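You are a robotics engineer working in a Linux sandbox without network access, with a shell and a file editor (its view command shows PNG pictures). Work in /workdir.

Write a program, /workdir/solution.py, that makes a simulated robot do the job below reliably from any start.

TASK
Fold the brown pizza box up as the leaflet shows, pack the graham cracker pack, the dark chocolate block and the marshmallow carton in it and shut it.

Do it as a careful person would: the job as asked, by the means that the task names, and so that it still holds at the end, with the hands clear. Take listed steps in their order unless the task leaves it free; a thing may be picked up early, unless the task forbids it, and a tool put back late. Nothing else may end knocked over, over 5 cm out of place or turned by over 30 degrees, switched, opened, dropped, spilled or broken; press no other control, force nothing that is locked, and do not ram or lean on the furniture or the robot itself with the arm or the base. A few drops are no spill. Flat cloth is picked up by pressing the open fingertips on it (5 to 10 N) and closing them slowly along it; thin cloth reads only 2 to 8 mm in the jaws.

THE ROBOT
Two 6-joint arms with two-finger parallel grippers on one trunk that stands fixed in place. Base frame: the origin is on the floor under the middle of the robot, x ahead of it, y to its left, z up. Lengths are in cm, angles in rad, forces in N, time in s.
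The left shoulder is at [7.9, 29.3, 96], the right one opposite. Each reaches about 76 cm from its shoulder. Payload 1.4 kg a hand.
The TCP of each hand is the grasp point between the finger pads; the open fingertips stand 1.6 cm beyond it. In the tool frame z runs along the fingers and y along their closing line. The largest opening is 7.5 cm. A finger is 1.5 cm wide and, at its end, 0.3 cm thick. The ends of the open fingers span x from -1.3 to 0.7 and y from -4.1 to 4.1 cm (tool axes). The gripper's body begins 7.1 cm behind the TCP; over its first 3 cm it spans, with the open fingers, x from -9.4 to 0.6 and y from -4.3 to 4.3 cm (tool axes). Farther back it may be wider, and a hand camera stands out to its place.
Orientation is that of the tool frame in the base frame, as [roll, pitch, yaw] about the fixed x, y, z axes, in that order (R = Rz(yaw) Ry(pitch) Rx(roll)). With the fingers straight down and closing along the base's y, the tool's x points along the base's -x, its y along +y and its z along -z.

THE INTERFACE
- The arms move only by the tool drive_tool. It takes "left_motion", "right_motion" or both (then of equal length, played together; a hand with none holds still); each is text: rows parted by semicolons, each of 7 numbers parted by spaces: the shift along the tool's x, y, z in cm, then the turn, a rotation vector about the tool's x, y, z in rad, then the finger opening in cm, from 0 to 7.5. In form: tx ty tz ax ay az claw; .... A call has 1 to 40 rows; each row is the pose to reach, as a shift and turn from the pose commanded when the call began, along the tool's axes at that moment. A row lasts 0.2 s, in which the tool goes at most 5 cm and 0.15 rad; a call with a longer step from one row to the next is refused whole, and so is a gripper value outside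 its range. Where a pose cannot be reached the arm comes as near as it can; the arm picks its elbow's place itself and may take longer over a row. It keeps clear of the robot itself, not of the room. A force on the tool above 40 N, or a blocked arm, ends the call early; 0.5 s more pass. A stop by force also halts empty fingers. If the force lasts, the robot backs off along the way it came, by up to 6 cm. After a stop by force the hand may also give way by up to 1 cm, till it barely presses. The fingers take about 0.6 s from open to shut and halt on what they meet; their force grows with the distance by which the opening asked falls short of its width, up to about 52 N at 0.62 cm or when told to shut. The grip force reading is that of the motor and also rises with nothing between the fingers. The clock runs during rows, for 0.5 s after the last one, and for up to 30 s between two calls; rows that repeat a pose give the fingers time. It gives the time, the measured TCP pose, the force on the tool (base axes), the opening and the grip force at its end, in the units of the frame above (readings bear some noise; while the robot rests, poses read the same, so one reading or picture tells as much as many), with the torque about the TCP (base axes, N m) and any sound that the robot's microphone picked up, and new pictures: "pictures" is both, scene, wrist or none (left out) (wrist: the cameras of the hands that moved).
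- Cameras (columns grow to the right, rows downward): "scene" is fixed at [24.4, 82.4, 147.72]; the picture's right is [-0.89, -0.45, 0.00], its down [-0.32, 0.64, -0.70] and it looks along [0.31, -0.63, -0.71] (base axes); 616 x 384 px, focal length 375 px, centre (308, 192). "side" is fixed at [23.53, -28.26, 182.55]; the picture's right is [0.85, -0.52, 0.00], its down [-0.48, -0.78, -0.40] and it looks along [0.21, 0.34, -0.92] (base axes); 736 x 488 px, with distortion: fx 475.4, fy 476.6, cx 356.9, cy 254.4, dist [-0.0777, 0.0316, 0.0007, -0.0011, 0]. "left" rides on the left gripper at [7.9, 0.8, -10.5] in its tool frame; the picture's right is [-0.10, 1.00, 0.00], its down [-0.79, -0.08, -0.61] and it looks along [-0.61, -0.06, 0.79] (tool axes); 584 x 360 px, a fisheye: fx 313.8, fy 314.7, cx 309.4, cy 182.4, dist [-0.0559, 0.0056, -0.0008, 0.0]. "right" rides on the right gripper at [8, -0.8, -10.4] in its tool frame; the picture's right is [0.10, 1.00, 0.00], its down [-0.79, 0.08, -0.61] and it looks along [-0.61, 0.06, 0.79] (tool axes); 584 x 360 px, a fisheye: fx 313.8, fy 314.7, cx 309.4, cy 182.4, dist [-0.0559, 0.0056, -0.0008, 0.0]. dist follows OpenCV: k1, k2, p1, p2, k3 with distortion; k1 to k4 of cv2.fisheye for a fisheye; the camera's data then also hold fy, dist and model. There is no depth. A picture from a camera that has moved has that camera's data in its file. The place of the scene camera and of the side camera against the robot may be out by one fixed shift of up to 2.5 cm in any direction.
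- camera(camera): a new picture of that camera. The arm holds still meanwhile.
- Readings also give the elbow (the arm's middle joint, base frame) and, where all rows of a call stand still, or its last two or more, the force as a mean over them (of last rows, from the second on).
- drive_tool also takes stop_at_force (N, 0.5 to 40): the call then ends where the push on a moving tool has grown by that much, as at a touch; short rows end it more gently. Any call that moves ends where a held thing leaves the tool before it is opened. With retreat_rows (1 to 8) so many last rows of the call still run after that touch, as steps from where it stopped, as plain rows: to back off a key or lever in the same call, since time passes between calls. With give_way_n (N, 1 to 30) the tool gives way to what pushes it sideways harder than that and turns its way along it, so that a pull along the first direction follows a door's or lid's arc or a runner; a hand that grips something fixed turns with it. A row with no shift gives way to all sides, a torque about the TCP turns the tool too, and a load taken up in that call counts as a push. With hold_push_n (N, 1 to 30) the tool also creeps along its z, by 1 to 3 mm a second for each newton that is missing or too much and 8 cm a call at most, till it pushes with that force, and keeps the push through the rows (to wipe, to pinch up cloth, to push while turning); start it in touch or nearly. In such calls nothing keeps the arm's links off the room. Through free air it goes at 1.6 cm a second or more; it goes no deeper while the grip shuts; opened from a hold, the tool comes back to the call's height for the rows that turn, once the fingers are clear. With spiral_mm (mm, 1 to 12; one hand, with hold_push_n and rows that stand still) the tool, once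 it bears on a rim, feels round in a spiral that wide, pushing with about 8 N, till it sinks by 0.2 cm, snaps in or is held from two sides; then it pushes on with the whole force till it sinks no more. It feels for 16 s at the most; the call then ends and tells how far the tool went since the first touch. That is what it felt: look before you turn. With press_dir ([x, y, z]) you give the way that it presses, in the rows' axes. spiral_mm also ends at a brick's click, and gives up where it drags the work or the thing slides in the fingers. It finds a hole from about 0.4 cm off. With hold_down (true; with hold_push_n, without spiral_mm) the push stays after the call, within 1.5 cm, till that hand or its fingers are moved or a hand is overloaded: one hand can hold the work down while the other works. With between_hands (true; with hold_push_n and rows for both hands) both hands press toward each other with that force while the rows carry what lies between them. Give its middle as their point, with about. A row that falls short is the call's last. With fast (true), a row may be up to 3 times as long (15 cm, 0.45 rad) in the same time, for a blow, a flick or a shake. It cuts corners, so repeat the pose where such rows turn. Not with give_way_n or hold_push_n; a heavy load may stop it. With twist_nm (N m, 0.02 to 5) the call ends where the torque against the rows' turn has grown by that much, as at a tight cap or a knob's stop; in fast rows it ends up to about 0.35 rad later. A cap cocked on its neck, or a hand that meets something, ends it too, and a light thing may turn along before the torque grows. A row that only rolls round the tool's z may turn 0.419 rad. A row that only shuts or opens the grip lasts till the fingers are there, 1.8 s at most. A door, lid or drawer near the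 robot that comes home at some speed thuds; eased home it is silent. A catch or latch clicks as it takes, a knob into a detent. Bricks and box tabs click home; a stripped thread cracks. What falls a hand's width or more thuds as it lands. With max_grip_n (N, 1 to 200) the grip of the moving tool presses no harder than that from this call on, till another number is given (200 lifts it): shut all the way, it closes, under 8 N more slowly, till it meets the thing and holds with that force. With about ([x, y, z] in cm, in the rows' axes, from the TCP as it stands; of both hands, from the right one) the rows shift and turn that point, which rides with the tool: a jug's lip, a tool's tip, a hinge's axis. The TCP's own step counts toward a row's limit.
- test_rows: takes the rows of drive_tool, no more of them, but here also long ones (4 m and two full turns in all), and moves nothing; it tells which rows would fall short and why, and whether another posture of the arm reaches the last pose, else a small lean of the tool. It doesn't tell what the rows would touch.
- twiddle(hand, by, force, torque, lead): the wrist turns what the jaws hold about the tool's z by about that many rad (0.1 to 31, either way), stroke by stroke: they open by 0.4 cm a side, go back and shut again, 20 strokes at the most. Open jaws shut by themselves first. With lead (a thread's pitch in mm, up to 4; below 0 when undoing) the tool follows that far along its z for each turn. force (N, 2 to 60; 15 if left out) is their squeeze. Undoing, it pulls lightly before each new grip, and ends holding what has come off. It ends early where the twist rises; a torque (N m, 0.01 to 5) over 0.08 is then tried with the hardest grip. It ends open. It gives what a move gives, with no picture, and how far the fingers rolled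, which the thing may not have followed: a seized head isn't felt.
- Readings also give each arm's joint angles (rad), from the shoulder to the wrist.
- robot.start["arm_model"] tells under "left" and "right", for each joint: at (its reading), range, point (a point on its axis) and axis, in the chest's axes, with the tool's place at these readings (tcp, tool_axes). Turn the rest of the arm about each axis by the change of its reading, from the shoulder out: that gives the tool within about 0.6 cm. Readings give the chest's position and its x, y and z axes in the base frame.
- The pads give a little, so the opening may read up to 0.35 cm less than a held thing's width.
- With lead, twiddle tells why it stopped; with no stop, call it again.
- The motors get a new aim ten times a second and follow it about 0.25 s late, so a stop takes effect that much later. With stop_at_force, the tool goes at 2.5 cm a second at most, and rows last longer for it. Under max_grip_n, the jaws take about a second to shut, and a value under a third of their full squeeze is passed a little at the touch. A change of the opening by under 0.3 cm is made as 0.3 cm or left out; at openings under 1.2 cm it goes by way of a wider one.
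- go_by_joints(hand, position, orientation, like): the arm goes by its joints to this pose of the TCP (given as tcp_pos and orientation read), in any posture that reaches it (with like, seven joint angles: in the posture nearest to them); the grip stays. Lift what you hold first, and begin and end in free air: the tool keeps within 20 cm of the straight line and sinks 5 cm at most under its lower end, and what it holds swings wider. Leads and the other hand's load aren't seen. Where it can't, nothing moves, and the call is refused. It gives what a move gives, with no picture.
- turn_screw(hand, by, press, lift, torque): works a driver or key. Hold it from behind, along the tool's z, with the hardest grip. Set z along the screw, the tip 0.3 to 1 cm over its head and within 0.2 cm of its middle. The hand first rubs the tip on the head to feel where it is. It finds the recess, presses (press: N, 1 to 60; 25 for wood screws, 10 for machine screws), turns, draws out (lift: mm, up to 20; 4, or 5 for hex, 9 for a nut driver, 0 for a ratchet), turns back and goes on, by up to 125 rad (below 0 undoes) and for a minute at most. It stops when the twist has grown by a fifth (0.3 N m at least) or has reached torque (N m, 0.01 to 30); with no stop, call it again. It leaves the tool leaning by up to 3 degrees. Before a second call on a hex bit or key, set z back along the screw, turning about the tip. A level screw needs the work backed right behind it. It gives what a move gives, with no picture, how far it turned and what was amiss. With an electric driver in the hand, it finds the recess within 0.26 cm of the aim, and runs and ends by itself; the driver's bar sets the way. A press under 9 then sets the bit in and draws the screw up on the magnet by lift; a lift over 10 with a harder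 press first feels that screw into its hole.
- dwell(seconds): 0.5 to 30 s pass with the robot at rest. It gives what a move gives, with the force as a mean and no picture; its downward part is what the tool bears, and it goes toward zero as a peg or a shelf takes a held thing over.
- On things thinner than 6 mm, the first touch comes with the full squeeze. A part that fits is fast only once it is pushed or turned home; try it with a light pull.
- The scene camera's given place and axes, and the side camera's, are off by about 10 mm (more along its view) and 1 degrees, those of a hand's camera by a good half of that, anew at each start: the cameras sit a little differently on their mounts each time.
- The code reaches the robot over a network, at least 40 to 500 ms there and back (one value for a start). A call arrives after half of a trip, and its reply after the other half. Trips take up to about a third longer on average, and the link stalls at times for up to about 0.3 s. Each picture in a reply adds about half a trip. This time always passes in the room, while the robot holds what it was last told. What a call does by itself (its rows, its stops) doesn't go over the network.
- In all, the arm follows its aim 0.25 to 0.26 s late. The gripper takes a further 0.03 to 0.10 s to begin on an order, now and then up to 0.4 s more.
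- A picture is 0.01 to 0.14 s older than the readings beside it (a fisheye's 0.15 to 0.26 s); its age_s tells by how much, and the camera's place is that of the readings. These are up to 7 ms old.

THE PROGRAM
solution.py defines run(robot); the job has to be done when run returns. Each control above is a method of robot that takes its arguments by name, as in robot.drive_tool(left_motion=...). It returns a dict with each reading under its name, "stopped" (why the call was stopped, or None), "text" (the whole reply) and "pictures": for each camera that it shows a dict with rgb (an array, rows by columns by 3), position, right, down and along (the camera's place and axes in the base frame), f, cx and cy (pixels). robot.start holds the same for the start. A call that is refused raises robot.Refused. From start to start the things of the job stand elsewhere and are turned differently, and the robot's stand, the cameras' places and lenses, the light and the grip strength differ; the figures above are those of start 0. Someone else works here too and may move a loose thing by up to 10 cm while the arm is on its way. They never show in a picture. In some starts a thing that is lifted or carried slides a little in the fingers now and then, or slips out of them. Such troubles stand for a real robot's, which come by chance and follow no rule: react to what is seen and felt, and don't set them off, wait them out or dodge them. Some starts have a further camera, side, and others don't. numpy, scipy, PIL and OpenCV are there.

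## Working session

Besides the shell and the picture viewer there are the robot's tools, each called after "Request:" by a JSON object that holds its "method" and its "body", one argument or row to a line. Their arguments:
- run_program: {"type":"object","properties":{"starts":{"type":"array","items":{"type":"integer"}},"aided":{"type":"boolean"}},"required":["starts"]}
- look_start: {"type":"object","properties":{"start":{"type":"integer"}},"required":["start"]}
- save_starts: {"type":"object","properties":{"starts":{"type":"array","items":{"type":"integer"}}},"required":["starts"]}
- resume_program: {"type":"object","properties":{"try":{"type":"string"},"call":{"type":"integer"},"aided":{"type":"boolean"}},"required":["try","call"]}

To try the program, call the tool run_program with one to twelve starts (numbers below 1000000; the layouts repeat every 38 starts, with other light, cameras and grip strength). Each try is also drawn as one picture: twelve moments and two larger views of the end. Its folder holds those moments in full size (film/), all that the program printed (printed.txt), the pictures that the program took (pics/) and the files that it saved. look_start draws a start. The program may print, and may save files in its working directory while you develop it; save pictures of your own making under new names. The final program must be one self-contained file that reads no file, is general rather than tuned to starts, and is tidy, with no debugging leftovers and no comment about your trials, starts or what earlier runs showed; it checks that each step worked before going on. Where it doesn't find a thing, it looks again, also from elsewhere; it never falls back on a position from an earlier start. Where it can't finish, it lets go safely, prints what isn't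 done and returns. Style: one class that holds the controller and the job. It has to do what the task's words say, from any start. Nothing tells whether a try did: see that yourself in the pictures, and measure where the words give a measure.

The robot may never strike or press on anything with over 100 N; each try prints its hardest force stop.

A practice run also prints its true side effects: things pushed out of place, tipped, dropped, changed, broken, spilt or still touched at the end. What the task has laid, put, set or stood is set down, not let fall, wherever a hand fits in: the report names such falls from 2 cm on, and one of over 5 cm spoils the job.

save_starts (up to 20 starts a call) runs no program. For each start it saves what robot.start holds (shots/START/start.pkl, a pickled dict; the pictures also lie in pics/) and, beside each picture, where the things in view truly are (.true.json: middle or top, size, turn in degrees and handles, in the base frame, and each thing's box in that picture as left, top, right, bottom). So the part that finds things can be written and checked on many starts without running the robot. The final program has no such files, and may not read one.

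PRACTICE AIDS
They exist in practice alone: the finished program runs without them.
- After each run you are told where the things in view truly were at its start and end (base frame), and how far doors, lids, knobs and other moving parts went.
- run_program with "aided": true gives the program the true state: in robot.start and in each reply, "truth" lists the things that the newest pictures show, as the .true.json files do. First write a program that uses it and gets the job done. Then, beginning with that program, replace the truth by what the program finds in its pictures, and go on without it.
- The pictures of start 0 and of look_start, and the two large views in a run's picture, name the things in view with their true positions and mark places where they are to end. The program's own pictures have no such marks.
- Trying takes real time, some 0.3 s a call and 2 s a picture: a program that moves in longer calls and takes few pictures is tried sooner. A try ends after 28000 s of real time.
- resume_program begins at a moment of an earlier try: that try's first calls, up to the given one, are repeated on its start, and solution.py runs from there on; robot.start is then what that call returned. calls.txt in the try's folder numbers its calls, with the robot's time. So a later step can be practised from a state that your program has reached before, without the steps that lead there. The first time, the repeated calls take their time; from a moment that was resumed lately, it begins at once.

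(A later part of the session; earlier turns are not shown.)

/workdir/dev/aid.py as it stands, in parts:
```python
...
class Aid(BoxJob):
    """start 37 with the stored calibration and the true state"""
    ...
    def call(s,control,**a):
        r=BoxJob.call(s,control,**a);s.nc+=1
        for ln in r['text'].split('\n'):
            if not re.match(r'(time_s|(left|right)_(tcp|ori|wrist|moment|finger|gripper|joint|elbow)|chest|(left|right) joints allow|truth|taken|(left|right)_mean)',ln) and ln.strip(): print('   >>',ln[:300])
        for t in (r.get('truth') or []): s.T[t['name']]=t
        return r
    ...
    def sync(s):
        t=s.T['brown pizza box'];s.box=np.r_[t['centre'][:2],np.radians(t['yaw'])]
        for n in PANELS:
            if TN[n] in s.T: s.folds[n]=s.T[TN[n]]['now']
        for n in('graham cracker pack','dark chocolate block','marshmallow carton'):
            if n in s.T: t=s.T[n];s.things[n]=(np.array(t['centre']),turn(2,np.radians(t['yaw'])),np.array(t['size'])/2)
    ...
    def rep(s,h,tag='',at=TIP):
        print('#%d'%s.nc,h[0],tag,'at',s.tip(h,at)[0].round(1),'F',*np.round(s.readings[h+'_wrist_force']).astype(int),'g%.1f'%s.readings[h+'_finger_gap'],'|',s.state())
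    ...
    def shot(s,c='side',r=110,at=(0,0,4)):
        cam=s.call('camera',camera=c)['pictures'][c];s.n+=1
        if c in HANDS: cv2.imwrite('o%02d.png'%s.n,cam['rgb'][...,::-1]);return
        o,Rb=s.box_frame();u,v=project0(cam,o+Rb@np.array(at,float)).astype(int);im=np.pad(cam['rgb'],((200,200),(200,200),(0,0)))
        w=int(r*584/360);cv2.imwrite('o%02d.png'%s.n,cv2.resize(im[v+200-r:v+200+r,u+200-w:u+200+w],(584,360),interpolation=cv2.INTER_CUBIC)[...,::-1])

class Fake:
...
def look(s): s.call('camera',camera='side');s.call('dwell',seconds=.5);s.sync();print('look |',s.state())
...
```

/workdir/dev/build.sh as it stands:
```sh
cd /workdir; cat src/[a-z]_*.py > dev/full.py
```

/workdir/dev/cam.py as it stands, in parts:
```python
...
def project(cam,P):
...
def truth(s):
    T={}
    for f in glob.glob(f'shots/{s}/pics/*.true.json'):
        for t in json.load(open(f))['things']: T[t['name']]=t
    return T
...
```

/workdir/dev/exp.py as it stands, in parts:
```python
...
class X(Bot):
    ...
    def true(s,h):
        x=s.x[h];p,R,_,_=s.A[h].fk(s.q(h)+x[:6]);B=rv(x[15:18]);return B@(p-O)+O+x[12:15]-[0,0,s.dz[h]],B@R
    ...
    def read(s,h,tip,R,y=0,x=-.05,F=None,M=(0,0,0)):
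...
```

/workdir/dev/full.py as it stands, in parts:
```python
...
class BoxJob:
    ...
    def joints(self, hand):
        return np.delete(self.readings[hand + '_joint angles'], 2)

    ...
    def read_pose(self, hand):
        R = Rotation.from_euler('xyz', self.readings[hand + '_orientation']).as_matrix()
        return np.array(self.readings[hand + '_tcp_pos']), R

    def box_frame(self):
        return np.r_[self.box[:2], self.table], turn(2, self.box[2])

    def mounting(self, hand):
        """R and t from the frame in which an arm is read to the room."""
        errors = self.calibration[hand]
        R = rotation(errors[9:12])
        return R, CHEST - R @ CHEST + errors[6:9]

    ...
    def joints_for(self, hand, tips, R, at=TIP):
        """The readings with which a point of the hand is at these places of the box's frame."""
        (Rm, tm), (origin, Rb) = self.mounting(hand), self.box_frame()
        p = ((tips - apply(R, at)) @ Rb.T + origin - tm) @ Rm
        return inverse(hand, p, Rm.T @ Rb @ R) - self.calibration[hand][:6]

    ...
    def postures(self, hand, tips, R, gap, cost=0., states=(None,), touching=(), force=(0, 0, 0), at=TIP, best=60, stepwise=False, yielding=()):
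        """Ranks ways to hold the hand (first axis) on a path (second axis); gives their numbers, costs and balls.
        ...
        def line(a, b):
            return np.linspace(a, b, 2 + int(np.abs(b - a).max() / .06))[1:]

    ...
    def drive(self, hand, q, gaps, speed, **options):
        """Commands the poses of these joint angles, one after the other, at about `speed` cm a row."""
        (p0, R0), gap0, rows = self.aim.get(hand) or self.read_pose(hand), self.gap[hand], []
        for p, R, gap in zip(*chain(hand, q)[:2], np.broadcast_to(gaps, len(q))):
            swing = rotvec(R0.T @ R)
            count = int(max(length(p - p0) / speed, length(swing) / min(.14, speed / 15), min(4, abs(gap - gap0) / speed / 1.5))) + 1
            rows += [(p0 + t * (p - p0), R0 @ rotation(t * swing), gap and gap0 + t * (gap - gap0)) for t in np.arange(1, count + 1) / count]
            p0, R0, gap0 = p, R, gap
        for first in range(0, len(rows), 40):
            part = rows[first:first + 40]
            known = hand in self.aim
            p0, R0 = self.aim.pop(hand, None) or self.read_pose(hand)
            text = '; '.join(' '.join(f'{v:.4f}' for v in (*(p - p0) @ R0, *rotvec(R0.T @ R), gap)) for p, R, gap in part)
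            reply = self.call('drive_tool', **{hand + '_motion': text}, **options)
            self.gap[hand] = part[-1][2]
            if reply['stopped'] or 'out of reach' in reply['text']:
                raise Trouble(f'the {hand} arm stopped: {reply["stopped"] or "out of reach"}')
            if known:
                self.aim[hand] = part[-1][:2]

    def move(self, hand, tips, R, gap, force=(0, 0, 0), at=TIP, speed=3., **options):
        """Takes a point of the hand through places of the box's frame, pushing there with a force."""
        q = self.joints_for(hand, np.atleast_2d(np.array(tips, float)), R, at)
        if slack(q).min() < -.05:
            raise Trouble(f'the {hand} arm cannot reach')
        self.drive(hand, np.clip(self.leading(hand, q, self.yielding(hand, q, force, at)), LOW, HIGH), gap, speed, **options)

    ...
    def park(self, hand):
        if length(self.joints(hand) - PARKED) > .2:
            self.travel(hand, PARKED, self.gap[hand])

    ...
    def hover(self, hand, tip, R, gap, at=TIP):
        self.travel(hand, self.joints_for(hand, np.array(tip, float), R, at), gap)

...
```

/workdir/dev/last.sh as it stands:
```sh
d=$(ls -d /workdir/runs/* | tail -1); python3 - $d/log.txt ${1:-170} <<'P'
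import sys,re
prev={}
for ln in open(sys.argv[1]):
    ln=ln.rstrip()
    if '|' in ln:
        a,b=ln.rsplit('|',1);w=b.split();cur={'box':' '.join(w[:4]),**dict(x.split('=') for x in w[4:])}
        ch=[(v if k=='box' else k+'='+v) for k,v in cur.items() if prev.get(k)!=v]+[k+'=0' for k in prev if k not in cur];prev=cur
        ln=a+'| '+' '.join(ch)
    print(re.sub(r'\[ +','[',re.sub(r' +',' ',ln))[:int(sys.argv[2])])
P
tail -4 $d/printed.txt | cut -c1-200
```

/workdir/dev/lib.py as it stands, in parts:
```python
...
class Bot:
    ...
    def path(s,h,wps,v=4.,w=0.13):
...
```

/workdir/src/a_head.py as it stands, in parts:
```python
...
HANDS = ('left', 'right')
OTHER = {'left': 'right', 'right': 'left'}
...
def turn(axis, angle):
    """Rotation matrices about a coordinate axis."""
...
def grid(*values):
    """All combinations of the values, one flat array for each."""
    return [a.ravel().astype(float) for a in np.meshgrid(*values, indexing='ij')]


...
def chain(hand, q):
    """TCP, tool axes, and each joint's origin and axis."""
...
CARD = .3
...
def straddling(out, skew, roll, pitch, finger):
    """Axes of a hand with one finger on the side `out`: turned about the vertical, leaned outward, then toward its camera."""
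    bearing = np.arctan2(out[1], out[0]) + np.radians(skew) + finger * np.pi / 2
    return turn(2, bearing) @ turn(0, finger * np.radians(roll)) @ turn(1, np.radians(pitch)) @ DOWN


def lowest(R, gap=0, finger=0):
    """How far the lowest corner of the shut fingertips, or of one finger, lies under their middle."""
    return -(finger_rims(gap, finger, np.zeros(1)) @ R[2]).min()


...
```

Request:
{"method": "resume_program", "body": {
  "try": "069_start37",
  "call": 340,
  "aided": true
}}

```text
start 37: the program ran to its end; ended at 987 s after 23 calls; force stops 0; side effects: none; picture: runs/070_start37/film.png
truly, at the start (base frame, cm): brown pizza box middle [46.6, 2.2, 74.1], turned 2.0 degrees; graham cracker pack middle [22.1, -27.0, 75.1], turned -92.0 degrees; brown pizza box inside top [46.6, 2.4, 74.3], turned 2.0 degrees; dark chocolate block middle [40.6, -22.0, 74.8], turned -162.0 degrees; marshmallow carton middle [40.9, -37.2, 75.3], turned -142.0 degrees; brown pizza box left side middle [35.2, 1.8, 74.1], turned to -0.0 degrees (shut 90.0, open 0.0); brown pizza box left front ear middle [35.6, -9.9, 74.1], turned to -0.0 degrees (shut 90.0, open 0.0); brown pizza box left back ear middle [34.9, 13.6, 74.1], turned to 0.0 degrees (shut 90.0, open 0.0); brown pizza box front wall middle [47.0, -9.7, 74.1], turned to -0.0 degrees (shut 90.0, open 0.0); brown pizza box wall top middle [47.1, -12.8, 74.1], turned to -0.0 degrees (shut 90.0, open 0.0); brown pizza box inner wall middle [47.2, -15.9, 74.1], turned to -0.0 degrees (shut 90.0, open 0.0); brown pizza box back wall middle [46.3, 14.1, 74.1], turned to -0.0 degrees (shut 90.0, open 0.0); brown pizza box left lid wing middle [35.6, 25.5, 74.1], turned to 0.0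 degrees (shut 90.0, open 0.0); brown pizza box right side middle [58.1, 2.5, 74.1], turned to -0.0 degrees (shut 90.0, open 0.0); brown pizza box right front ear middle [58.4, -9.2, 74.1], turned to -0.0 degrees (shut 90.0, open 0.0); brown pizza box lid middle [46.0, 25.5, 74.1], turned to 0.0 degrees (shut 90.0, open 0.0)
truly, at the end (base frame, cm): brown pizza box middle [44.5, 3.8, 74.2], turned 28.0 degrees; graham cracker pack middle [22.1, -27.0, 75.1], turned -92.0 degrees; brown pizza box inside top [44.4, 4.0, 74.3], turned 28.0 degrees; dark chocolate block middle [40.6, -22.1, 74.8], turned -164.0 degrees; marshmallow carton middle [40.9, -37.2, 75.3], turned -142.0 degrees; brown pizza box back wall middle [40.2, 12.0, 76.9], turned to 87.8 degrees (shut 90.0, open 0.0); brown pizza box right back ear middle [45.5, 14.3, 76.9], turned to 89.7 degrees (shut 90.0, open 0.0); brown pizza box left back ear middle [35.3, 8.9, 76.9], turned to 89.8 degrees (shut 90.0, open 0.0)
truly, parts that move: brown pizza box left side turns from 90 (shut) to 0 (open) degrees: -0 at the start, -0 to 89.7 on the way, 89.7 at the end; brown pizza box left front ear turns from 90 (shut) to 0 (open) degrees: -0 at the start, -0 to 89.9 on the way, 89.6 at the end; brown pizza box left back ear turns from 90 (shut) to 0 (open) degrees: 0 at the start, 0 to 90.9 on the way, 89.8 at the end; brown pizza box front wall turns from 90 (shut) to 0 (open) degrees: -0 at the start, -0 to 89.6 on the way, 89.6 at the end; brown pizza box wall top turns from 90 (shut) to 0 (open) degrees: -0 at the start, -0 to 80.8 on the way, 80.8 at the end; brown pizza box inner wall turns from 90 (shut) to 0 (open) degrees: -0 at the start, -0 to 98.4 on the way, 98.4 at the end; brown pizza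 box back wall turns from 90 (shut) to 0 (open) degrees: -0 at the start, -0 to 90.4 on the way, 87.8 at the end; brown pizza box left lid wing turns from 90 (shut) to 0 (open) degrees: 0 at the start, 0 to 90.2 on the way, 90 at the end
```

```bash
cd /workdir; bash dev/last.sh
```

```text
start | 45.5 4.5 y30 t0 ns=89 fs=89 nfe=90 ffe=90 nbe=90 fbe=90 fw=90 wt=81 iw=98 bw=90 l=52 nW=90 fW=90 lf=66
look | 
#344 r [0. -8. 17.3] -17 at [0.2 -7.9 17.5] F -1 -1 0 g6.9 | 
#345 r [0. -9.5 13. ] -1 at [0.3 -9.6 12.8] F 1 2 0 g6.3 | 45.5 4.4 y30 t0 l=61
#346 r [0. -8.5 9.7] 18 at [-0.4 -8.2 8.9] F 8 4 0 g5.4 | 44.9 4.9 y29 t0 l=71 lf=78
#347 r [0. -7.2 8.6] 27 at [-0.4 -6.8 8.5] F 2 -1 2 g4.4 | nbe=89 fbe=89 bw=87 l=75 lf=99
#348 r [0. -7.6 7.2] 31 at [-0.5 -7. 7.4] F 1 -2 1 g4.7 | 44.9 5.0 y29 t0 bw=86 l=79 lf=98
#349 r [0. -8. 6.2] 31 at [-0.4 -7.2 6.4] F -3 -3 2 g4.7 | bw=87 l=81 lf=95
#350 r open at [-0.7 -3.6 7.7] F 3 3 0 g7.5 | 44.6 4.1 y28 t0 l=85 lf=92
#351 r home at [-1.1 -4. 5.5] F 0 0 8 g7.5 | 44.4 3.7 y28 t0 nbe=91 fbe=91 bw=89 l=94 lf=86
#353 r home at [-1.1 -4. 5.5] F 0 -1 9 g7.5 | ns=90 nbe=90 fbe=90 bw=88
#354 r up at [-0.3 -3.8 5.7] F 0 0 0 g7.5 | 44.5 3.8 y28 t0
#355 r up at [-0.2 -3.8 6. ] F -1 0 -1 g7.5 | fs=90
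#356 r up at [-0.1 -3.8 6.6] F 0 0 0 g7.5 | 
#357 r up at [-0.1 -3.9 7.5] F 1 0 0 g7.5 | 
#358 r done at [-0.6 -4.6 13.3] F -6 -4 -3 g7.5 | 
look | 
```

View /workdir/runs/070_start37/o01.png

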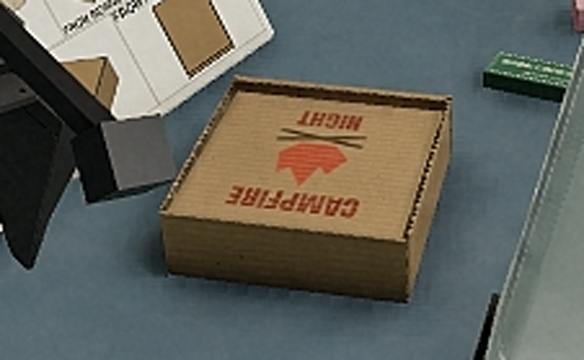

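```bash
cd /workdir; ls runs/070_start37 runs/070_start37/film; tail -30 runs/070_start37/printed.txt | cut -c1-300
```

```text
runs/070_start37:
calls.txt
film
film.png
log.txt
o01.png
pics
printed.txt
solution.py
states.pkl

runs/070_start37/film:
00_896s.png
01_896s.png
02_944s.png
03_944s.png
04_944s.png
05_944s.png
06_987s.png
07_987s.png
08_987s.png
09_987s.png
10_987s.png
11_987s.png
```

```bash
cd /workdir; cat dev/vis.py; cat dev/t12.py; cat dev/cam.py; python3 - <<'P'
import json
t=json.load(open('/workdir/shots/5/pics/000_scene.true.json'))
print(type(t)); 
for x in (t if isinstance(t,list) else t['things']):
    if 'side' not in x['name'] and 'ear' not in x['name'] and 'wall' not in x['name'] and 'lid' not in x['name']: print(x)
P
```

```text
from lib import *
from cam import project
from scipy.optimize import least_squares
from scipy.ndimage import map_coordinates
HALF=.15
def mir(P): return [(-x,y) for x,y in P][::-1]
def flipy(P): return [(x,-y) for x,y in P][::-1]
SIDE=[(8.65,-8.82),(14.15,-8.82),(14.15,8.82),(8.65,8.82)]
EAR=[(8.95,8.82),(14.0,8.82),(14.0,12.9),(13.1,14.7),(8.95,14.7)]
WING=[(8.17,15.3),(9.3,15.75),(10.9,17.1),(12.2,18.9),(12.95,20.6),(12.95,29.7),(8.17,31.4)]
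PANELS={
 'base':(None,(0,0),(1,0),[(-8.65,-9.15),(8.65,-9.15),(8.65,9.15),(-8.65,9.15)]),
 'ls':('base',(-8.65,0),(0,1),mir(SIDE)),'rs':('base',(8.65,0),(0,-1),SIDE),
 'lfe':('ls',(0,-8.82),(-1,0),mir(flipy(EAR))),'rfe':('rs',(0,-8.82),(-1,0),flipy(EAR)),
 'lbe':('ls',(0,8.82),(1,0),mir(EAR)),'rbe':('rs',(0,8.82),(1,0),EAR),
 'fw':('base',(0,-9.15),(-1,0),[(-8.75,-14.66),(8.75,-14.66),(8.75,-9.15),(-8.75,-9.15)]),
 'wt':('fw',(0,-14.66),(-1,0),[(-8.3,-15.34),(8.3,-15.34),(8.3,-14.66),(-8.3,-14.66)]),
 'iw':('wt',(0,-15.34),(-1,0),[(-8.2,-20.75),(8.2,-20.75),(8.3,-15.34),(-8.3,-15.34)]),
 'bw':('base',(0,9.16),(1,0),[(-8.75,9.16),(8.75,9.16),(8.75,14.67),(-8.75,14.67)]),
 'l':('bw',(0,14.67),(1,0),[(-8.3,14.67),(8.3,14.67),(8.3,32.0),(-8.3,32.0)]),
 'llw':('l',(-8.17,0),(0,1),mir(WING)),'rlw':('l',(8.17,0),(0,-1),WING),
 'lf':('l',(0,32.0),(1,0),[(-7.7,32.0),(7.7,32.0),(6.6,36.8),(-6.6,36.8)])}
def frames(ang):
    F={}
    for n,(par,pv,ax,_) in PANELS.items():
        if par is None: F[n]=(np.eye(3),np.array([0,0,HALF]));continue
        R=rv(np.r_[ax,0]*np.radians(ang.get(n,0)));p=np.r_[pv,0.];R0,t0=F[par]
        F[n]=(R0@R,t0+R0@(p-R@p))
    return F
def samples(step=.5):
    S=[]
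    for n,(_,_,_,poly) in PANELS.items():
        P=np.array(poly,float)
        for k,(a,b) in enumerate(zip(P,np.roll(P,-1,0))):
            L=np.linalg.norm(b-a);d=(b-a)/L;m=max(1,int(L/step))
            for t in (np.arange(m)+.5)/m: S.append((n,k,*(a+(b-a)*t),d[1],-d[0]))
    return S
S=samples();SN=np.array([s[0] for s in S]);SK=np.array([s[1] for s in S]);SP=np.array([s[2:4] for s in S]);SO=np.array([s[4:6] for s in S])
def inside(poly,Q,m=0.):
    P=np.array(poly,float);D=np.roll(P,-1,0)-P;N=np.c_[D[:,1],-D[:,0]];N/=np.linalg.norm(N,axis=1)[:,None]
    return (Q@N.T-(P*N).sum(1)).max(-1)<m
FREE=~np.any([inside(p[3],SP+.6*SO,.1) for p in PANELS.values()],0)
def moved(cam,x,about=None):
    R=rv(x[3:6]);c=dict(cam);p=np.asarray(cam['position'])
    c['position']=p+x[:3] if about is None else about+R@(p-about)+x[:3]
    for k in('right','down','along'): c[k]=R@cam[k]
    return c
def feats(rgb):
    f=cv2.GaussianBlur(rgb.astype(np.float32),(0,0),.7)
    return np.log(f[...,0]+12),(f[...,0]-f[...,2])/(f.sum(-1)+20)
def fit_flat(cam,c,Rb,widths=(45,30,16,8,4,3),verbose=False):
    L,C=feats(cam['rgb']);H,Wd=L.shape
    P=c+np.c_[SP[FREE],np.full(FREE.sum(),.3)]@Rb.T;O=np.c_[SO[FREE],np.zeros(FREE.sum())]@Rb.T
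    T=np.cross([0,0,1.],O);x=np.zeros(6);about=np.asarray(cam['position'])+cam['along']*14
    for w in widths:
        cm=moved(cam,x,about);uv=project(cm,P);t=project(cm,P+.05*T)-uv;t/=np.linalg.norm(t,axis=1)[:,None]
        n=np.c_[t[:,1],-t[:,0]];n*=np.sign(((project(cm,P+.05*O)-uv)*n).sum(1))[:,None]
        s=np.arange(-w-5,w+5.01,.5);G=uv[:,None]+s[None,:,None]*n[:,None]
        sm=lambda I:np.mean([map_coordinates(I,[G[...,1]+k*t[:,1:2],G[...,0]+k*t[:,0:1]],order=1,cval=np.nan) for k in(-1.5,0,1.5)],0)
        l,ch=sm(L),sm(C);i=np.arange(10,len(s)-10)
        g=np.nan_to_num((l[:,i-2]-l[:,i+2])*(ch[:,i-6]>.07)*(ch[:,i+10]<-.03)*(ch[:,i-10]>.07))
        k=g.argmax(1).clip(1,len(i)-2);r=np.arange(len(k));a,b_,c_=g[r,k-1],g[r,k],g[r,k+1]
        ok=(b_>.1)&(a>0)&(c_>0)&((P-cm['position'])@cm['along']>3)
        off=s[i][k]+.25*np.clip((a-c_)/np.minimum(a-2*b_+c_,-1e-6),-1,1)
        tgt=uv+off[:,None]*n
        f=lambda x:np.r_[((project(moved(cam,x,about),P[ok])-tgt[ok])*n[ok]).sum(1)/max(.5,w/8),x[:3]/2,x[3:]/.1]
        sol=least_squares(f,x,loss='cauchy',x_scale=[1,1,1,.05,.05,.05]);x=sol.x
    res=np.full(len(P),np.nan);res[ok]=sol.fun[:-6]*.5
    return moved(cam,x,about),res,tgt,np.linalg.inv(sol.jac.T@sol.jac)
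def apexes(cam,guess,r=34):
    f=cv2.GaussianBlur(cam['rgb'].astype(np.float32),(0,0),.6).max(-1);out=[]
    for u,v in guess.astype(int):
        w=f[v-r:v+r+14,u-r:u+r];w=cv2.resize(w,None,fx=4,fy=4,interpolation=cv2.INTER_CUBIC)
        th,_=cv2.threshold(w.clip(0,255).astype(np.uint8),0,255,cv2.THRESH_OTSU)
        n,lab,st,_=cv2.connectedComponentsWithStats((w<th).astype(np.uint8))
        k=[i for i in range(1,n) if st[i,1]+st[i,3]==w.shape[0] and st[i,1]>4]
        if not k: out.append([np.nan]*2);continue
        m=lab==max(k,key=lambda i:st[i,4]);top=np.argmax(m.sum(1)>=8)
        out.append([u-r+(np.nonzero(m[top+6])[0].mean()+.5)/4-.5,v-r+(top+.5)/4-.5])
    return np.array(out)
def overlay(cam,c,Rb,ang,sc=1,col=(255,0,0),im=None):
    if im is None: im=cv2.resize(cam['rgb'],None,fx=sc,fy=sc,interpolation=cv2.INTER_CUBIC)
    F=frames(ang)
    for n in PANELS:
        R,t=F[n];P=c+(np.c_[SP[SN==n],np.zeros((SN==n).sum())]@R.T+t)@Rb.T
        P=P[(P-cam['position'])@cam['along']>1]
        for u in project(cam,P)*sc+(sc-1)/2:
            if np.abs(u).max()<1e4: cv2.circle(im,tuple(np.round(u).astype(int)),1 if sc>1 else 0,col,-1)
    return im
def edges(ang,eye):
    F=frames(ang);P=np.zeros((len(SN),3));O=P.copy();T=P.copy()
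    for n,(R,t) in F.items():
        m=SN==n;side=np.sign((eye-(R@np.r_[SP[m].mean(0),0]+t))@R[:,2])
        P[m]=np.c_[SP[m],np.full(m.sum(),side*HALF)]@R.T+t;O[m]=SO[m]@R[:,:2].T;T[m]=np.cross(R[:,2],O[m])
    vis=np.ones(len(P),bool)
    for n,(R,t) in F.items():
        a=(eye-t)@R;b=(P-t)@R;s=a[2]/(a[2]-b[:,2]+1e-9);Q=a[:2]+s[:,None]*(b[:,:2]-a[:2])
        vis&=~((SN!=n)&(s>0)&(s<.99)&inside(PANELS[n][3],Q,.1))
    return P,O,T,vis
def fit_cam(cam,c,Rb,ang,widths=(30,16,8,4,3),prior=(1,.03)):
    L,C=feats(cam['rgb']);x=np.zeros(6);about=np.asarray(cam['position'])+cam['along']*14
    P,O,T,vis=edges(ang,(cam['position']-c)@Rb);P=c+P[vis]@Rb.T;O=O[vis]@Rb.T;T=T[vis]@Rb.T
    for w in widths:
        cm=moved(cam,x,about);uv=project(cm,P);t=project(cm,P+.05*T)-uv;t/=np.linalg.norm(t,axis=1)[:,None]
        n=np.c_[t[:,1],-t[:,0]];n*=np.sign(((project(cm,P+.05*O)-uv)*n).sum(1))[:,None]
        s=np.arange(-w-5,w+5.01,.5);G=uv[:,None]+s[None,:,None]*n[:,None]
        sm=lambda I:np.mean([map_coordinates(I,[G[...,1]+k*t[:,1:2],G[...,0]+k*t[:,0:1]],order=1,cval=np.nan) for k in(-1.5,0,1.5)],0)
        l,ch=sm(L),sm(C);i=np.arange(10,len(s)-10)
        g=np.nan_to_num((l[:,i-2]-l[:,i+2])*(ch[:,i-6]>.07)*(ch[:,i+10]<-.03)*(ch[:,i-10]>.07))
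        k=g.argmax(1).clip(1,len(i)-2);r=np.arange(len(k));a,b_,c_=g[r,k-1],g[r,k],g[r,k+1]
        ok=(b_>.1)&(a>0)&(c_>0)&((P-cm['position'])@cm['along']>3)&FREE[vis]
        off=s[i][k]+.25*np.clip((a-c_)/np.minimum(a-2*b_+c_,-1e-6),-1,1)
        tgt=uv+off[:,None]*n
        f=lambda x:np.r_[((project(moved(cam,x,about),P[ok])-tgt[ok])*n[ok]).sum(1)/max(1.,w/4),x[:3]/prior[0],x[3:]/prior[1]]
        sol=least_squares(f,x,loss='cauchy',x_scale=[1,1,1,.05,.05,.05]);x=sol.x
    return moved(cam,x,about),ok.sum(),np.median(np.abs(sol.fun))
import sys; sys.path.insert(0,'dev')
from exp0 import *
import glob
data,st=pickle.load(open('dev/cal37.pkl','rb'))
out,st2=pickle.load(open('runs/012_start37/out.pkl','rb'))
print('rgb' in data[0]['cam'])
t=st2['truth'][0];c=np.array([*t['centre'][:2],74.]);Rb=Rz(t['yaw'])
P0=c+np.c_[SP[FREE],np.full(FREE.sum(),.3)]@Rb.T;O0=np.c_[SO[FREE],np.zeros(FREE.sum())]@Rb.T;T0=np.cross([0,0,1.],O0)
def measure(cam,w):
    L,C=feats(cam['rgb']);P,O,T=P0,O0,T0
    uv=project(cam,P);t=project(cam,P+.05*T)-uv;t/=np.linalg.norm(t,axis=1)[:,None]
    n=np.c_[t[:,1],-t[:,0]];n*=np.sign(((project(cam,P+.05*O)-uv)*n).sum(1))[:,None]
    s=np.arange(-w-5,w+5.01,.5);G=uv[:,None]+s[None,:,None]*n[:,None]
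    sm=lambda I:np.mean([map_coordinates(I,[G[...,1]+k*t[:,1:2],G[...,0]+k*t[:,0:1]],order=1,cval=np.nan) for k in(-1.5,0,1.5)],0)
    l,ch=sm(L),sm(C);i=np.arange(10,len(s)-10)
    g=np.nan_to_num((l[:,i-2]-l[:,i+2])*(ch[:,i-6]>.07)*(ch[:,i+10]<-.03)*(ch[:,i-10]>.07))
    k=g.argmax(1).clip(1,len(i)-2);r=np.arange(len(k));a,b_,c_=g[r,k-1],g[r,k],g[r,k+1]
    ok=(b_>.1)&(a>0)&(c_>0)&((P-cam['position'])@cam['along']>3)&(((cam['position']-P)*O).sum(1)<0)
    off=s[i][k]+.25*np.clip((a-c_)/np.minimum(a-2*b_+c_,-1e-6),-1,1)
    return P[ok],(uv+off[:,None]*n)[ok],n[ok]
def grav(A,q):
    p,R,P,Ax=A.fk(q);ms=[(1.3,(P[1]+P[2])/2,2),(.9,(P[2]+P[3])/2,3),(.4,P[3],3),(.4,P[4],5),(.8,p+R@[-4,0,-12],6)]
    return np.array([sum(np.cross(x-P[j],[0,0,-m*.098])@Ax[j] for m,x,k in ms if j<k) for j in range(6)])
CAL={}
for h in('left','right'):
  A=Arm(st['arm_model'][h]);D=[d for d in data if d['h']==h]+([o for o in out][::2] if h=='left' else [])
  qm=np.mean([d['q'] for d in D],0)
  for d in D: d['G']=grav(A,d['q']);d['fk']=A.fk(d['q'])
  def camof(d,x):
    q=d['q'];dq=x[:6]+x[18:24]*d['G']+x[24:30]*(q-qm)+x[30:36]*(q-qm)**2
    p0,R0,_,_=d['fk'];p1,R1,_,_=A.fk(q+dq);cam=d['cam'];p,R=d['pose'];dR=R1@R0.T;Rt=dR@R;pt=p+p1-p0
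    cm=dict(cam);cm['position']=rv(x[15:18])@(pt+Rt@(R.T@(cam['position']-p)+x[6:9])-[6,0,96])+[6,0,96]+x[12:15]
    for k in('right','down','along'): cm[k]=rv(x[15:18])@Rt@rv(x[9:12])@R.T@cam[k]
    return cm
  def sig(level): return np.r_[[.05]*6,[1]*3,[.02]*3,[1 if level>0 else 1e-4]*3,[.02 if level>1 else 1e-6]*3,[.01 if level>2 else 1e-6]*6,[.05 if level>3 else 1e-6]*6,[.05 if level>4 else 1e-6]*6]
  x=np.zeros(36);G=[d for d in D if 'cm' in d and d['n']>90 and d['mad']<.3]
  f=lambda x:np.r_[np.concatenate([np.r_[camof(d,x)['position']-d['cm']['position'],20*(camof(d,x)['along']-d['cm']['along']),20*(camof(d,x)['right']-d['cm']['right'])] for d in G])/.3,x/sig(1)]
  x=least_squares(f,x,x_scale=sig(1),loss='soft_l1').x
  AP=[d for d in D if 'ap' in d and np.isfinite(d['ap']).all()]
  def apres(x):
    r=[]
    for d in AP:
      p,R=d['pose'];cam=d['cam'];cm=dict(cam);cm['position']=R.T@(cam['position']-p)+x[6:9]
      for k in('right','down','along'): cm[k]=rv(x[9:12])@R.T@cam[k]
      r.append((project(cm,[[.7,-d['g']/2-.15,1.6],[.7,d['g']/2+.15,1.6]])-d['ap']).ravel())
    return np.array(r)
  for level,w in((1,16),(3,8),(2,6),(2,4)):
    M=[measure(camof(d,x),w) for d in D];S=sig(level)
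    f=lambda z:np.r_[np.concatenate([((project(camof(d,z*S),m[0])-m[1])*m[2]).sum(1) for d,m in zip(D,M)])/4.,apres(z*S).ravel()/3,z]
    sol=least_squares(f,np.clip(x/S,-3,3),loss='soft_l1',max_nfev=8);x=sol.x*S;r=4*sol.fun[:-36-4*len(AP)]
    print(h,level,len(r),'rms %.2f mad %.2f'%(r.std(),np.median(np.abs(r))*1.48),'dq',np.degrees(x[:6]),'m',x[6:9],np.degrees(x[9:12]),'b',x[12:15],np.degrees(x[15:18]),'sag',np.degrees(x[18:24]),'lin',x[24:30]*100,x[30:36]*100,flush=True)
  print(np.c_[[d['g'] for d in AP],apres(x)][:8]);CAL[h]=x
pickle.dump(CAL,open('dev/x37.pkl','wb'))
import json,pickle,glob,numpy as np,cv2
def project(cam,P):
    P=np.asarray(P,float)-np.asarray(cam['position'])
    x=P@np.asarray(cam['right']);y=P@np.asarray(cam['down']);z=P@np.asarray(cam['along'])
    f=cam['f'];fy=cam.get('fy',f);m=cam.get('model')
    if m=='fisheye':
        r=np.hypot(x,y)+1e-12;t=np.arctan2(r,z);k=cam['dist']
        td=t*(1+k[0]*t**2+k[1]*t**4+k[2]*t**6+k[3]*t**8)
        u=x/r*td;v=y/r*td
    else:
        u=x/z;v=y/z
        if m is not None:
            k1,k2,p1,p2,k3=cam['dist'];r2=u*u+v*v;g=1+k1*r2+k2*r2**2+k3*r2**3
            u,v=u*g+2*p1*u*v+p2*(r2+2*u*u),v*g+p1*(r2+2*v*v)+2*p2*u*v
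    return np.stack([cam['cx']+f*u,cam['cy']+fy*v],-1)
def truth(s):
    T={}
    for f in glob.glob(f'shots/{s}/pics/*.true.json'):
        for t in json.load(open(f))['things']: T[t['name']]=t
    return T
def start(s): return pickle.load(open(f'shots/{s}/start.pkl','rb'))
def rectify(cam,c,a,xr,yr,res,z=74.3):
    X,Y=np.meshgrid(np.arange(xr[0],xr[1],res),np.arange(yr[0],yr[1],res),indexing='ij')
    P=np.stack([c[0]+np.cos(a)*X-np.sin(a)*Y,c[1]+np.sin(a)*X+np.cos(a)*Y,np.full_like(X,z)],-1)
    uv=project(cam,P).astype(np.float32)
    return cv2.remap(cam['rgb'],uv[...,0],uv[...,1],cv2.INTER_CUBIC)
<class 'dict'>
{'name': 'brown pizza box', 'centre': [47.6, 19.4, 74.1], 'size': [17.3, 18.3, 0.3], 'yaw': -14.0, 'tilt': 0, 'foot_top_z': [74.0, 74.3], 'box': [301, 174, 374, 236]}
{'name': 'graham cracker pack', 'centre': [41.2, -7.1, 75.1], 'size': [12.5, 5.4, 2.2], 'yaw': -100.0, 'tilt': 0, 'foot_top_z': [74.0, 76.2], 'box': [307, 116, 332, 149]}
{'name': 'dark chocolate block', 'centre': [66.2, -16.3, 74.8], 'size': [11.0, 3.8, 1.7], 'yaw': 9.0, 'tilt': 0, 'foot_top_z': [74.0, 75.7], 'box': [218, 123, 254, 146]}
{'name': 'marshmallow carton', 'centre': [50.5, -20.2, 75.3], 'size': [12.0, 3.8, 2.6], 'yaw': -70.0, 'tilt': 0, 'foot_top_z': [74.0, 76.6], 'box': [262, 99, 294, 128]}
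```

```bash
cd /workdir; cat >> src/a_head.py <<'P'


# in the order of packing: half sizes; the middle's y in the box as it passes the rim, as it lands and at the end
SNACKS = {'dark chocolate block': (np.array([5.5, 1.9, .85]), (-3.7, -3.9, -3.9)),
          'marshmallow carton': (np.array([6, 1.9, 1.3]), (1.6, 1.6, -.7)),
          'graham cracker pack': (np.array([6.25, 2.7, 1.1]), (4.6, 5.5, 4.8))}
P
cat > src/i_pack.py <<'P'

    def snack_pose(self, name):
        """A snack's middle and axes in the box's frame."""
        (middle, R, _), (origin, Rb) = self.things[name], self.box_frame()
        return (middle - origin) @ Rb, Rb.T @ R

    def plan_pack(self, name):
        """Chooses the hand and its axes on a snack, where it lies and in the box."""
        half, lanes = SNACKS[name]
        middle, axes = self.snack_pose(name)
        pitch, roll, finger, flip = grid(range(-10, 51, 5), (0, 8, -8), (1, -1), (0, 1))
        taking, laying = axes @ straddling(Y, 0, roll, pitch, finger), turn(2, flip * np.pi) @ straddling(Y, 0, 0, pitch, finger)
        spots = np.array([middle + 9 * Z, middle, (0, lanes[0], 10), (0, lanes[2], 1.5)])
        cost = ((pitch - 15) / 20) ** 2 + (roll / 5) ** 2
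        options = []
        for hand in HANDS:
            numbers, costs, _ = self.postures(hand, spots, np.stack([taking, taking, laying, laying], 1), np.array([7.5, 2 * half[1] + 2, 2 * half[1], 2 * half[1]]), cost,
                                              touching=[*SNACKS, 'near back ear', 'far back ear'], best=2)
            options += [(cost, hand, axes.T @ taking[i], laying[i], (pitch[i], roll[i], finger[i], flip[i])) for i, cost in zip(numbers[:1], costs)]
        return min(options, key=lambda option: option[0], default=(np.inf,))

    def pack(self, name):
        """Takes a snack by its long sides and lays it in its lane across the box."""
        cost, hand, grip, laying, info = self.plan_pack(name)
        print(name, 'pack %.1f' % cost, hand, np.array(info))
        half, lanes = SNACKS[name]
        middle, axes = self.snack_pose(name)
        R, wide = axes @ grip, min(7.5, 2 * half[1] + 2.6)
        height = max(2 * half[2] - 1.5, .3 + lowest(R, wide))
        tip = np.r_[middle[:2], height]
        self.park(OTHER[hand])
        self.hover(hand, tip + 8 * Z, R, wide)
        self.move(hand, [tip + 3 * Z, tip], R, wide, speed=1.5)
        self.move(hand, [tip] * 6, R, 0, max_grip_n=10)
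        self.rep(hand, 'gripped %s' % tip.round(1))
        del self.things[name]
        high = height + 7
        self.move(hand, tip + 7 * Z, R, 0, speed=2)
        self.carry(hand, (0, lanes[0], high), laying)
        low = height + CARD
        self.move(hand, [(0, lanes[0], low + 3), (0, lanes[1], low + 2.8), (0, lanes[1], low + .3), (0, lanes[2], low + .2), (0, lanes[2], low - .1)], laying, 0, speed=.7)
        self.rep(hand, 'laid')
        tip, gap = self.tip(hand)[0], self.readings[hand + '_finger_gap'] + .8
        self.move(hand, [(0, lanes[2], low)] * 3, laying, gap, speed=.5, max_grip_n=200)
        self.move(hand, [(0, lanes[2], low + 2.5), (0, lanes[2], 10)], laying, gap, speed=1.5)
        self.rep(hand, 'done')

    def carry(self, hand, goal, R):
        """Takes what the hand holds straight across, turning it the way that the wrist allows."""
        tip, axes = self.tip(hand)
        start, end = self.joints(hand), self.joints_for(hand, np.array(goal, float), R)
        share = np.linspace(0, 1, 9)[1:, None]
        turned = self.box_frame()[1].T @ self.mounting(hand)[0] @ chain(hand, start + share * (end - start) + self.calibration[hand][:6])[1]
        self.move(hand, tip + share * (goal - tip), turned, 0, speed=3)
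P
bash dev/build.sh
cat > dev/t33.py <<'P'
import sys;sys.path.insert(0,'/workdir/dev')
from aid import *
from cam import truth
import os,time
TT=[truth(s) for s in range(38)];os.chdir('/tmp')
so=sys.stdout;b=Aid(Fake(),324,'067_start37');sys.stdout=so;b.sync()
b.calibration={h:np.zeros(18) for h in HANDS};b.box=np.array([44,8,.3])
for s,T in enumerate(TT):
    for n in SNACKS:
        t=T[n];b.things[n]=(np.array(t['centre']),turn(2,np.radians(t['yaw'])),np.array(t['size'])/2)
    o=[]
    for n in SNACKS:
        r=b.plan_pack(n)
        if r[0]>2.5: o.append('%s %.1f %s %s at %s y%d'%(n[:4],r[0],r[1] if len(r)>1 else '',np.array(r[-1]),T[n]['centre'][:2],T[n]['yaw']))
    if o: print(s,' ; '.join(o))
P
python3 dev/t33.py
```

```text
0 mars 38.2 right [50. -8. -1.  1.] at [62.4, -11.9] y-113
5 dark 43.0 right [50.  0.  1.  0.] at [66.2, -16.3] y9
6 mars 40.2 left [50.  0. -1.  1.] at [63.3, -3.1] y165
7 grah 33.7 left [ 5. -8.  1.  0.] at [25.4, -20.9] y174
9 dark 2.8 right [20. -8.  1.  0.] at [55.7, -15.3] y-68 ; mars 32.2 right [50.  0.  1.  0.] at [67.5, -16.5] y46
12 mars 55.1 right [50.  8. -1.  1.] at [66.6, -12.9] y-132
15 dark inf  inf at [70.0, -15.4] y-95
17 grah inf  inf at [59.9, -14.0] y-80
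18 mars inf  inf at [63.9, -14.5] y106
20 mars 3.8 right [45.  0.  1.  0.] at [62.4, -17.4] y24
22 dark inf  inf at [62.6, -5.9] y-90
24 dark 41.6 left [50. -8.  1.  0.] at [63.9, -0.5] y-40 ; mars 33.0 right [50.  0. -1.  1.] at [64.6, -12.6] y-174
26 mars 5.7 right [45. -8. -1.  1.] at [58.3, -14.7] y-89
27 dark 26.4 right [45.  0. -1.  1.] at [71.4, -25.3] y-174 ; mars 3.8 right [45.  0. -1.  1.] at [61.0, -21.4] y-103
29 grah 29.4 right [30.  0.  1.  0.] at [28.6, -22.4] y36
30 dark 28.8 right [30.  8. -1.  1.] at [65.4, -22.6] y163 ; mars 35.1 left [50.  0.  1.  0.] at [60.9, -8.3] y-40
31 grah 4.2 right [40.  0. -1.  1.] at [22.3, -2.2] y-34
32 grah 38.7 right [30. -8. -1.  1.] at [24.1, -27.1] y149
33 dark 5.6 right [45.  0.  1.  0.] at [40.3, -4.1] y125 ; mars 32.8 right [50.  0.  1.  0.] at [64.8, -17.0] y64
35 dark inf  inf at [68.4, -4.0] y-36
36 mars inf  inf at [69.8, -5.2] y-126
37 grah 5.3 right [25.  8. -1.  1.] at [22.1, -27.0] y-92
```

```bash
cd /workdir; cat > solution.py <<'P'
import sys
sys.path.insert(0,'/workdir/dev')
from aid import *
def run(robot):
    b=Aid(robot,324,'067_start37');b.look()
    for n in SNACKS:
        b.pack(n);b.park('right');b.call('camera',camera='side');b.call('dwell',seconds=.5);b.sync()
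        for m in SNACKS: p,R=b.snack_pose(m);print('   ',m,p.round(2),np.degrees(np.arctan2(R[1,0],R[0,0])).round(0),b.T[m]['tilt'])
    b.shot(r=70)
P
```

```text
(no output)
```

Request:
{"method": "resume_program", "body": {
  "try": "067_start37",
  "call": 324,
  "aided": true
}}

```text
start 37: the program ran to its end; ended at 986 s after 36 calls; force stops 0; side effects: smores crackers broken; smores mallows broken; picture: runs/071_start37/film.png
truly, at the start (base frame, cm): brown pizza box middle [46.6, 2.2, 74.1], turned 2.0 degrees; graham cracker pack middle [22.1, -27.0, 75.1], turned -92.0 degrees; brown pizza box inside top [46.6, 2.4, 74.3], turned 2.0 degrees; dark chocolate block middle [40.6, -22.0, 74.8], turned -162.0 degrees; marshmallow carton middle [40.9, -37.2, 75.3], turned -142.0 degrees; brown pizza box left side middle [35.2, 1.8, 74.1], turned to -0.0 degrees (shut 90.0, open 0.0); brown pizza box left front ear middle [35.6, -9.9, 74.1], turned to -0.0 degrees (shut 90.0, open 0.0); brown pizza box left back ear middle [34.9, 13.6, 74.1], turned to 0.0 degrees (shut 90.0, open 0.0); brown pizza box front wall middle [47.0, -9.7, 74.1], turned to -0.0 degrees (shut 90.0, open 0.0); brown pizza box wall top middle [47.1, -12.8, 74.1], turned to -0.0 degrees (shut 90.0, open 0.0); brown pizza box inner wall middle [47.2, -15.9, 74.1], turned to -0.0 degrees (shut 90.0, open 0.0); brown pizza box back wall middle [46.3, 14.1, 74.1], turned to -0.0 degrees (shut 90.0, open 0.0); brown pizza box left lid wing middle [35.6, 25.5, 74.1], turned to 0.0 degrees (shut 90.0, open 0.0); brown pizza box right side middle [58.1, 2.5, 74.1], turned to -0.0 degrees (shut 90.0, open 0.0); brown pizza box right front ear middle [58.4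, -9.2, 74.1], turned to -0.0 degrees (shut 90.0, open 0.0); brown pizza box lid middle [46.0, 25.5, 74.1], turned to 0.0 degrees (shut 90.0, open 0.0)
truly, at the end (base frame, cm): brown pizza box middle [45.5, 4.5, 74.1], turned 31.0 degrees; graham cracker pack middle [43.3, 9.0, 75.4], turned 31.0 degrees; brown pizza box inside top [45.4, 4.6, 74.3], turned 31.0 degrees; dark chocolate block middle [47.6, 0.5, 75.1], turned -148.0 degrees; marshmallow carton middle [45.7, 4.3, 75.6], turned -148.0 degrees; brown pizza box lid flap middle [30.6, 29.6, 86.8], turned to 66.3 degrees (shut 90.0, open 0.0); brown pizza box right lid wing middle [41.7, 26.9, 82.3], turned to 90.1 degrees (shut 90.0, open 0.0); brown pizza box lid middle [34.3, 23.3, 80.3], turned to 8.8 degrees (shut 90.0, open 0.0); brown pizza box left lid wing middle [27.6, 18.5, 82.3], turned to 90.2 degrees (shut 90.0, open 0.0); brown pizza box back wall middle [39.5, 14.6, 75.1], turned to 20.2 degrees (shut 90.0, open 0.0); brown pizza box right back ear middle [45.9, 15.2, 77.0], turned to 86.2 degrees (shut 90.0, open 0.0); brown pizza box left back ear middle [35.9, 9.2, 77.0], turned to 87.1 degrees (shut 90.0, open 0.0)
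truly, parts that move: brown pizza box left side turns from 90 (shut) to 0 (open) degrees: -0 at the start, -0 to 88.6 on the way, 88.6 at the end; brown pizza box left front ear turns from 90 (shut) to 0 (open) degrees: -0 at the start, -0 to 89.9 on the way, 89.9 at the end; brown pizza box left back ear turns from 90 (shut) to 0 (open) degrees: 0 at the start, 0 to 87.2 on the way, 87.1 at the end; brown pizza box front wall turns from 90 (shut) to 0 (open) degrees: -0 at the start, -0 to 89.6 on the way, 89.6 at the end; brown pizza box wall top turns from 90 (shut) to 0 (open) degrees: -0 at the start, -0 to 80.8 on the way, 80.8 at the end; brown pizza box inner wall turns from 90 (shut) to 0 (open) degrees: -0 at the start, -0 to 98.4 on the way, 98.4 at the end; brown pizza box back wall turns from 90 (shut) to 0 (open) degrees: -0 at the start, -0 to 20.5 on the way, 20.2 at the end; brown pizza box left lid wing turns from 90 (shut) to 0 (open) degrees: 0 at the start, 0 to 90.2 on the way, 90.2 at the end
```

```bash
cd /workdir; bash dev/last.sh
```

```text
start | 45.3 4.8 y31 t0 ns=89 fs=89 nfe=90 ffe=90 nbe=87 fbe=86 fw=90 wt=81 iw=98 bw=20 l=9 nW=90 fW=90 lf=66
look | 
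dark chocolate block pack 0.0 right [15. 0. -1. 1.]
#329 r gripped [-17.9 -20.6 0.5] at [-17.7 -20.8 0.5] F 0 0 0 g3.8 | 
#332 r laid at [-0.1 -3.9 0.8] F 3 2 -1 g3.8 | 
#334 r done at [-0. -4. 9.6] F -3 -2 -2 g4.6 | 
 dark chocolate block [-0.31 -4.01 1.1 ] -180.0 0
 marshmallow carton [-25.4 -33.73 1.3 ] -173.0 0
 graham cracker pack [-36.26 -15.31 1.1 ] -123.0 0
marshmallow carton pack 0.1 right [20. 0. -1. 1.]
#340 r gripped [-25.4 -33.7 1.1] at [-25.5 -33.8 1.2] F 0 0 0 g3.7 | 
#343 r laid at [-0. 0. 1.3] F 3 4 2 g3.7 | 45.3 4.7 y31 t0
 >> heard: crack
#345 r done at [-0.2 -0.5 9.6] F -7 -5 -2 g4.5 | 45.5 4.5 y31 t0
 dark chocolate block [-0.26 -4.51 1.1 ] -179.0 0
 marshmallow carton [0.09 -0.05 1.6 ] -180.0 0
 graham cracker pack [-36.28 -14.95 1.1 ] -123.0 0
graham cracker pack pack 4.6 right [20. 8. 1. 0.]
#351 r gripped [-36.3 -14.9 1.1] at [-36.4 -14.9 1.2] F -1 0 0 g5.4 | 
#354 r laid at [-0.2 5.2 1.5] F 3 3 1 g5.4 | 
 >> heard: crack
#356 r done at [-0.1 4.9 9.4] F 6 6 0 g6.2 | 
 dark chocolate block [-0.26 -4.51 1.1 ] -179.0 0
 marshmallow carton [0.07 -0.27 1.6 ] -179.0 0
 graham cracker pack [0.43 4.99 1.4 ] 0.0 0
```

```bash
cd /workdir; python3 - <<'P'
s=open('src/i_pack.py').read()
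s=s.replace("laying, gap, speed=.5, max_grip_n=200)","laying, gap, speed=.5)").replace("max_grip_n=10","max_grip_n=8").replace("low + .3), (0, lanes[2], low + .2)","low + .5), (0, lanes[2], low + .45)")
open('src/i_pack.py','w').write(s)
s=open('src/c_rig.py').read()
s=s.replace("self.aim.get(hand) or self.read_pose(hand), self.gap[hand], []","self.aim.get(hand) or self.read_pose(hand), self.gap[hand] or self.readings[hand + '_finger_gap'], []")
open('src/c_rig.py','w').write(s)
P
bash dev/build.sh
cat > dev/t34.py <<'P'
import sys;sys.path.insert(0,'/workdir/dev')
from full import *
from cam import *
out={}
for s in range(38):
    st=start(s);T=truth(s)
    for cn,cam in st['pictures'].items():
        if cn in HANDS: continue
        im=cv2.GaussianBlur(cam['rgb'].astype(np.float32),(0,0),.8)
        def pick(c,yaw,xs,ys,z):
            a,b=grid(xs,ys);P=np.c_[a,b,0*a]@turn(2,np.radians(yaw)).T+[c[0],c[1],z];uv=project(cam,P).round().astype(int)
            ok=(uv>=0).all(1)&(uv<im.shape[1::-1]).all(1);return im[uv[ok,1],uv[ok,0]]
        t=T['brown pizza box'];d={'card':pick(t['centre'],t['yaw'],range(-6,7,2),range(-15,30,2),74.3),'table':pick(t['centre'],t['yaw'],(-2,2,6,10),(-26,42),74)}
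        for n in SNACKS: t=T[n];d[n[:4]]=pick(t['centre'],t['yaw'],range(-4,5),(-.5,0,.5),t['foot_top_z'][1])
        out[s,cn]={k:np.median(v,0) if len(v) else np.full(3,np.nan) for k,v in d.items()}
im=np.full((600,800,3),255,np.uint8);col={'card':(40,80,140),'table':(255,80,0),'dark':(0,160,0),'mars':(200,80,255),'grah':(0,200,230)}
for k,d in out.items():
    for n,v in d.items():
        if np.isfinite(v).all():
            l=np.log(v+4);cv2.circle(im,(int(300+250*(l[0]-l[2])),int(300-400*(l[1]-(l[0]+l[2])/2))),3,col[n],-1)
cv2.line(im,(300,0),(300,600),(0,0,0));cv2.line(im,(0,300),(800,300),(0,0,0));cv2.imwrite('view/a.png',im)
for n in col: v=np.array([d[n] for d in out.values()]);print(n,np.nanpercentile(v,[10,50,90],axis=0).round().tolist())
ims=[cv2.resize(start(s)['pictures']['scene']['rgb'],(370,230),interpolation=cv2.INTER_AREA) for s in (1,4,7,11,15,17,22,24,33)]
cv2.imwrite('view/b.png',np.vstack([np.hstack(ims[i:i+3]) for i in (0,3,6)])[...,::-1])
P
python3 dev/t34.py
```

```text
card [[141.0, 118.0, 83.0], [159.0, 133.0, 97.0], [174.0, 145.0, 107.0]]
table [[78.0, 90.0, 98.0], [93.0, 110.0, 119.0], [111.0, 130.0, 138.0]]
dark [[36.0, 44.0, 40.0], [78.0, 110.0, 88.0], [129.0, 147.0, 136.0]]
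mars [[72.0, 71.0, 74.0], [197.0, 144.0, 150.0], [227.0, 177.0, 183.0]]
grah [[63.0, 55.0, 37.0], [208.0, 172.0, 61.0], [240.0, 208.0, 131.0]]
```

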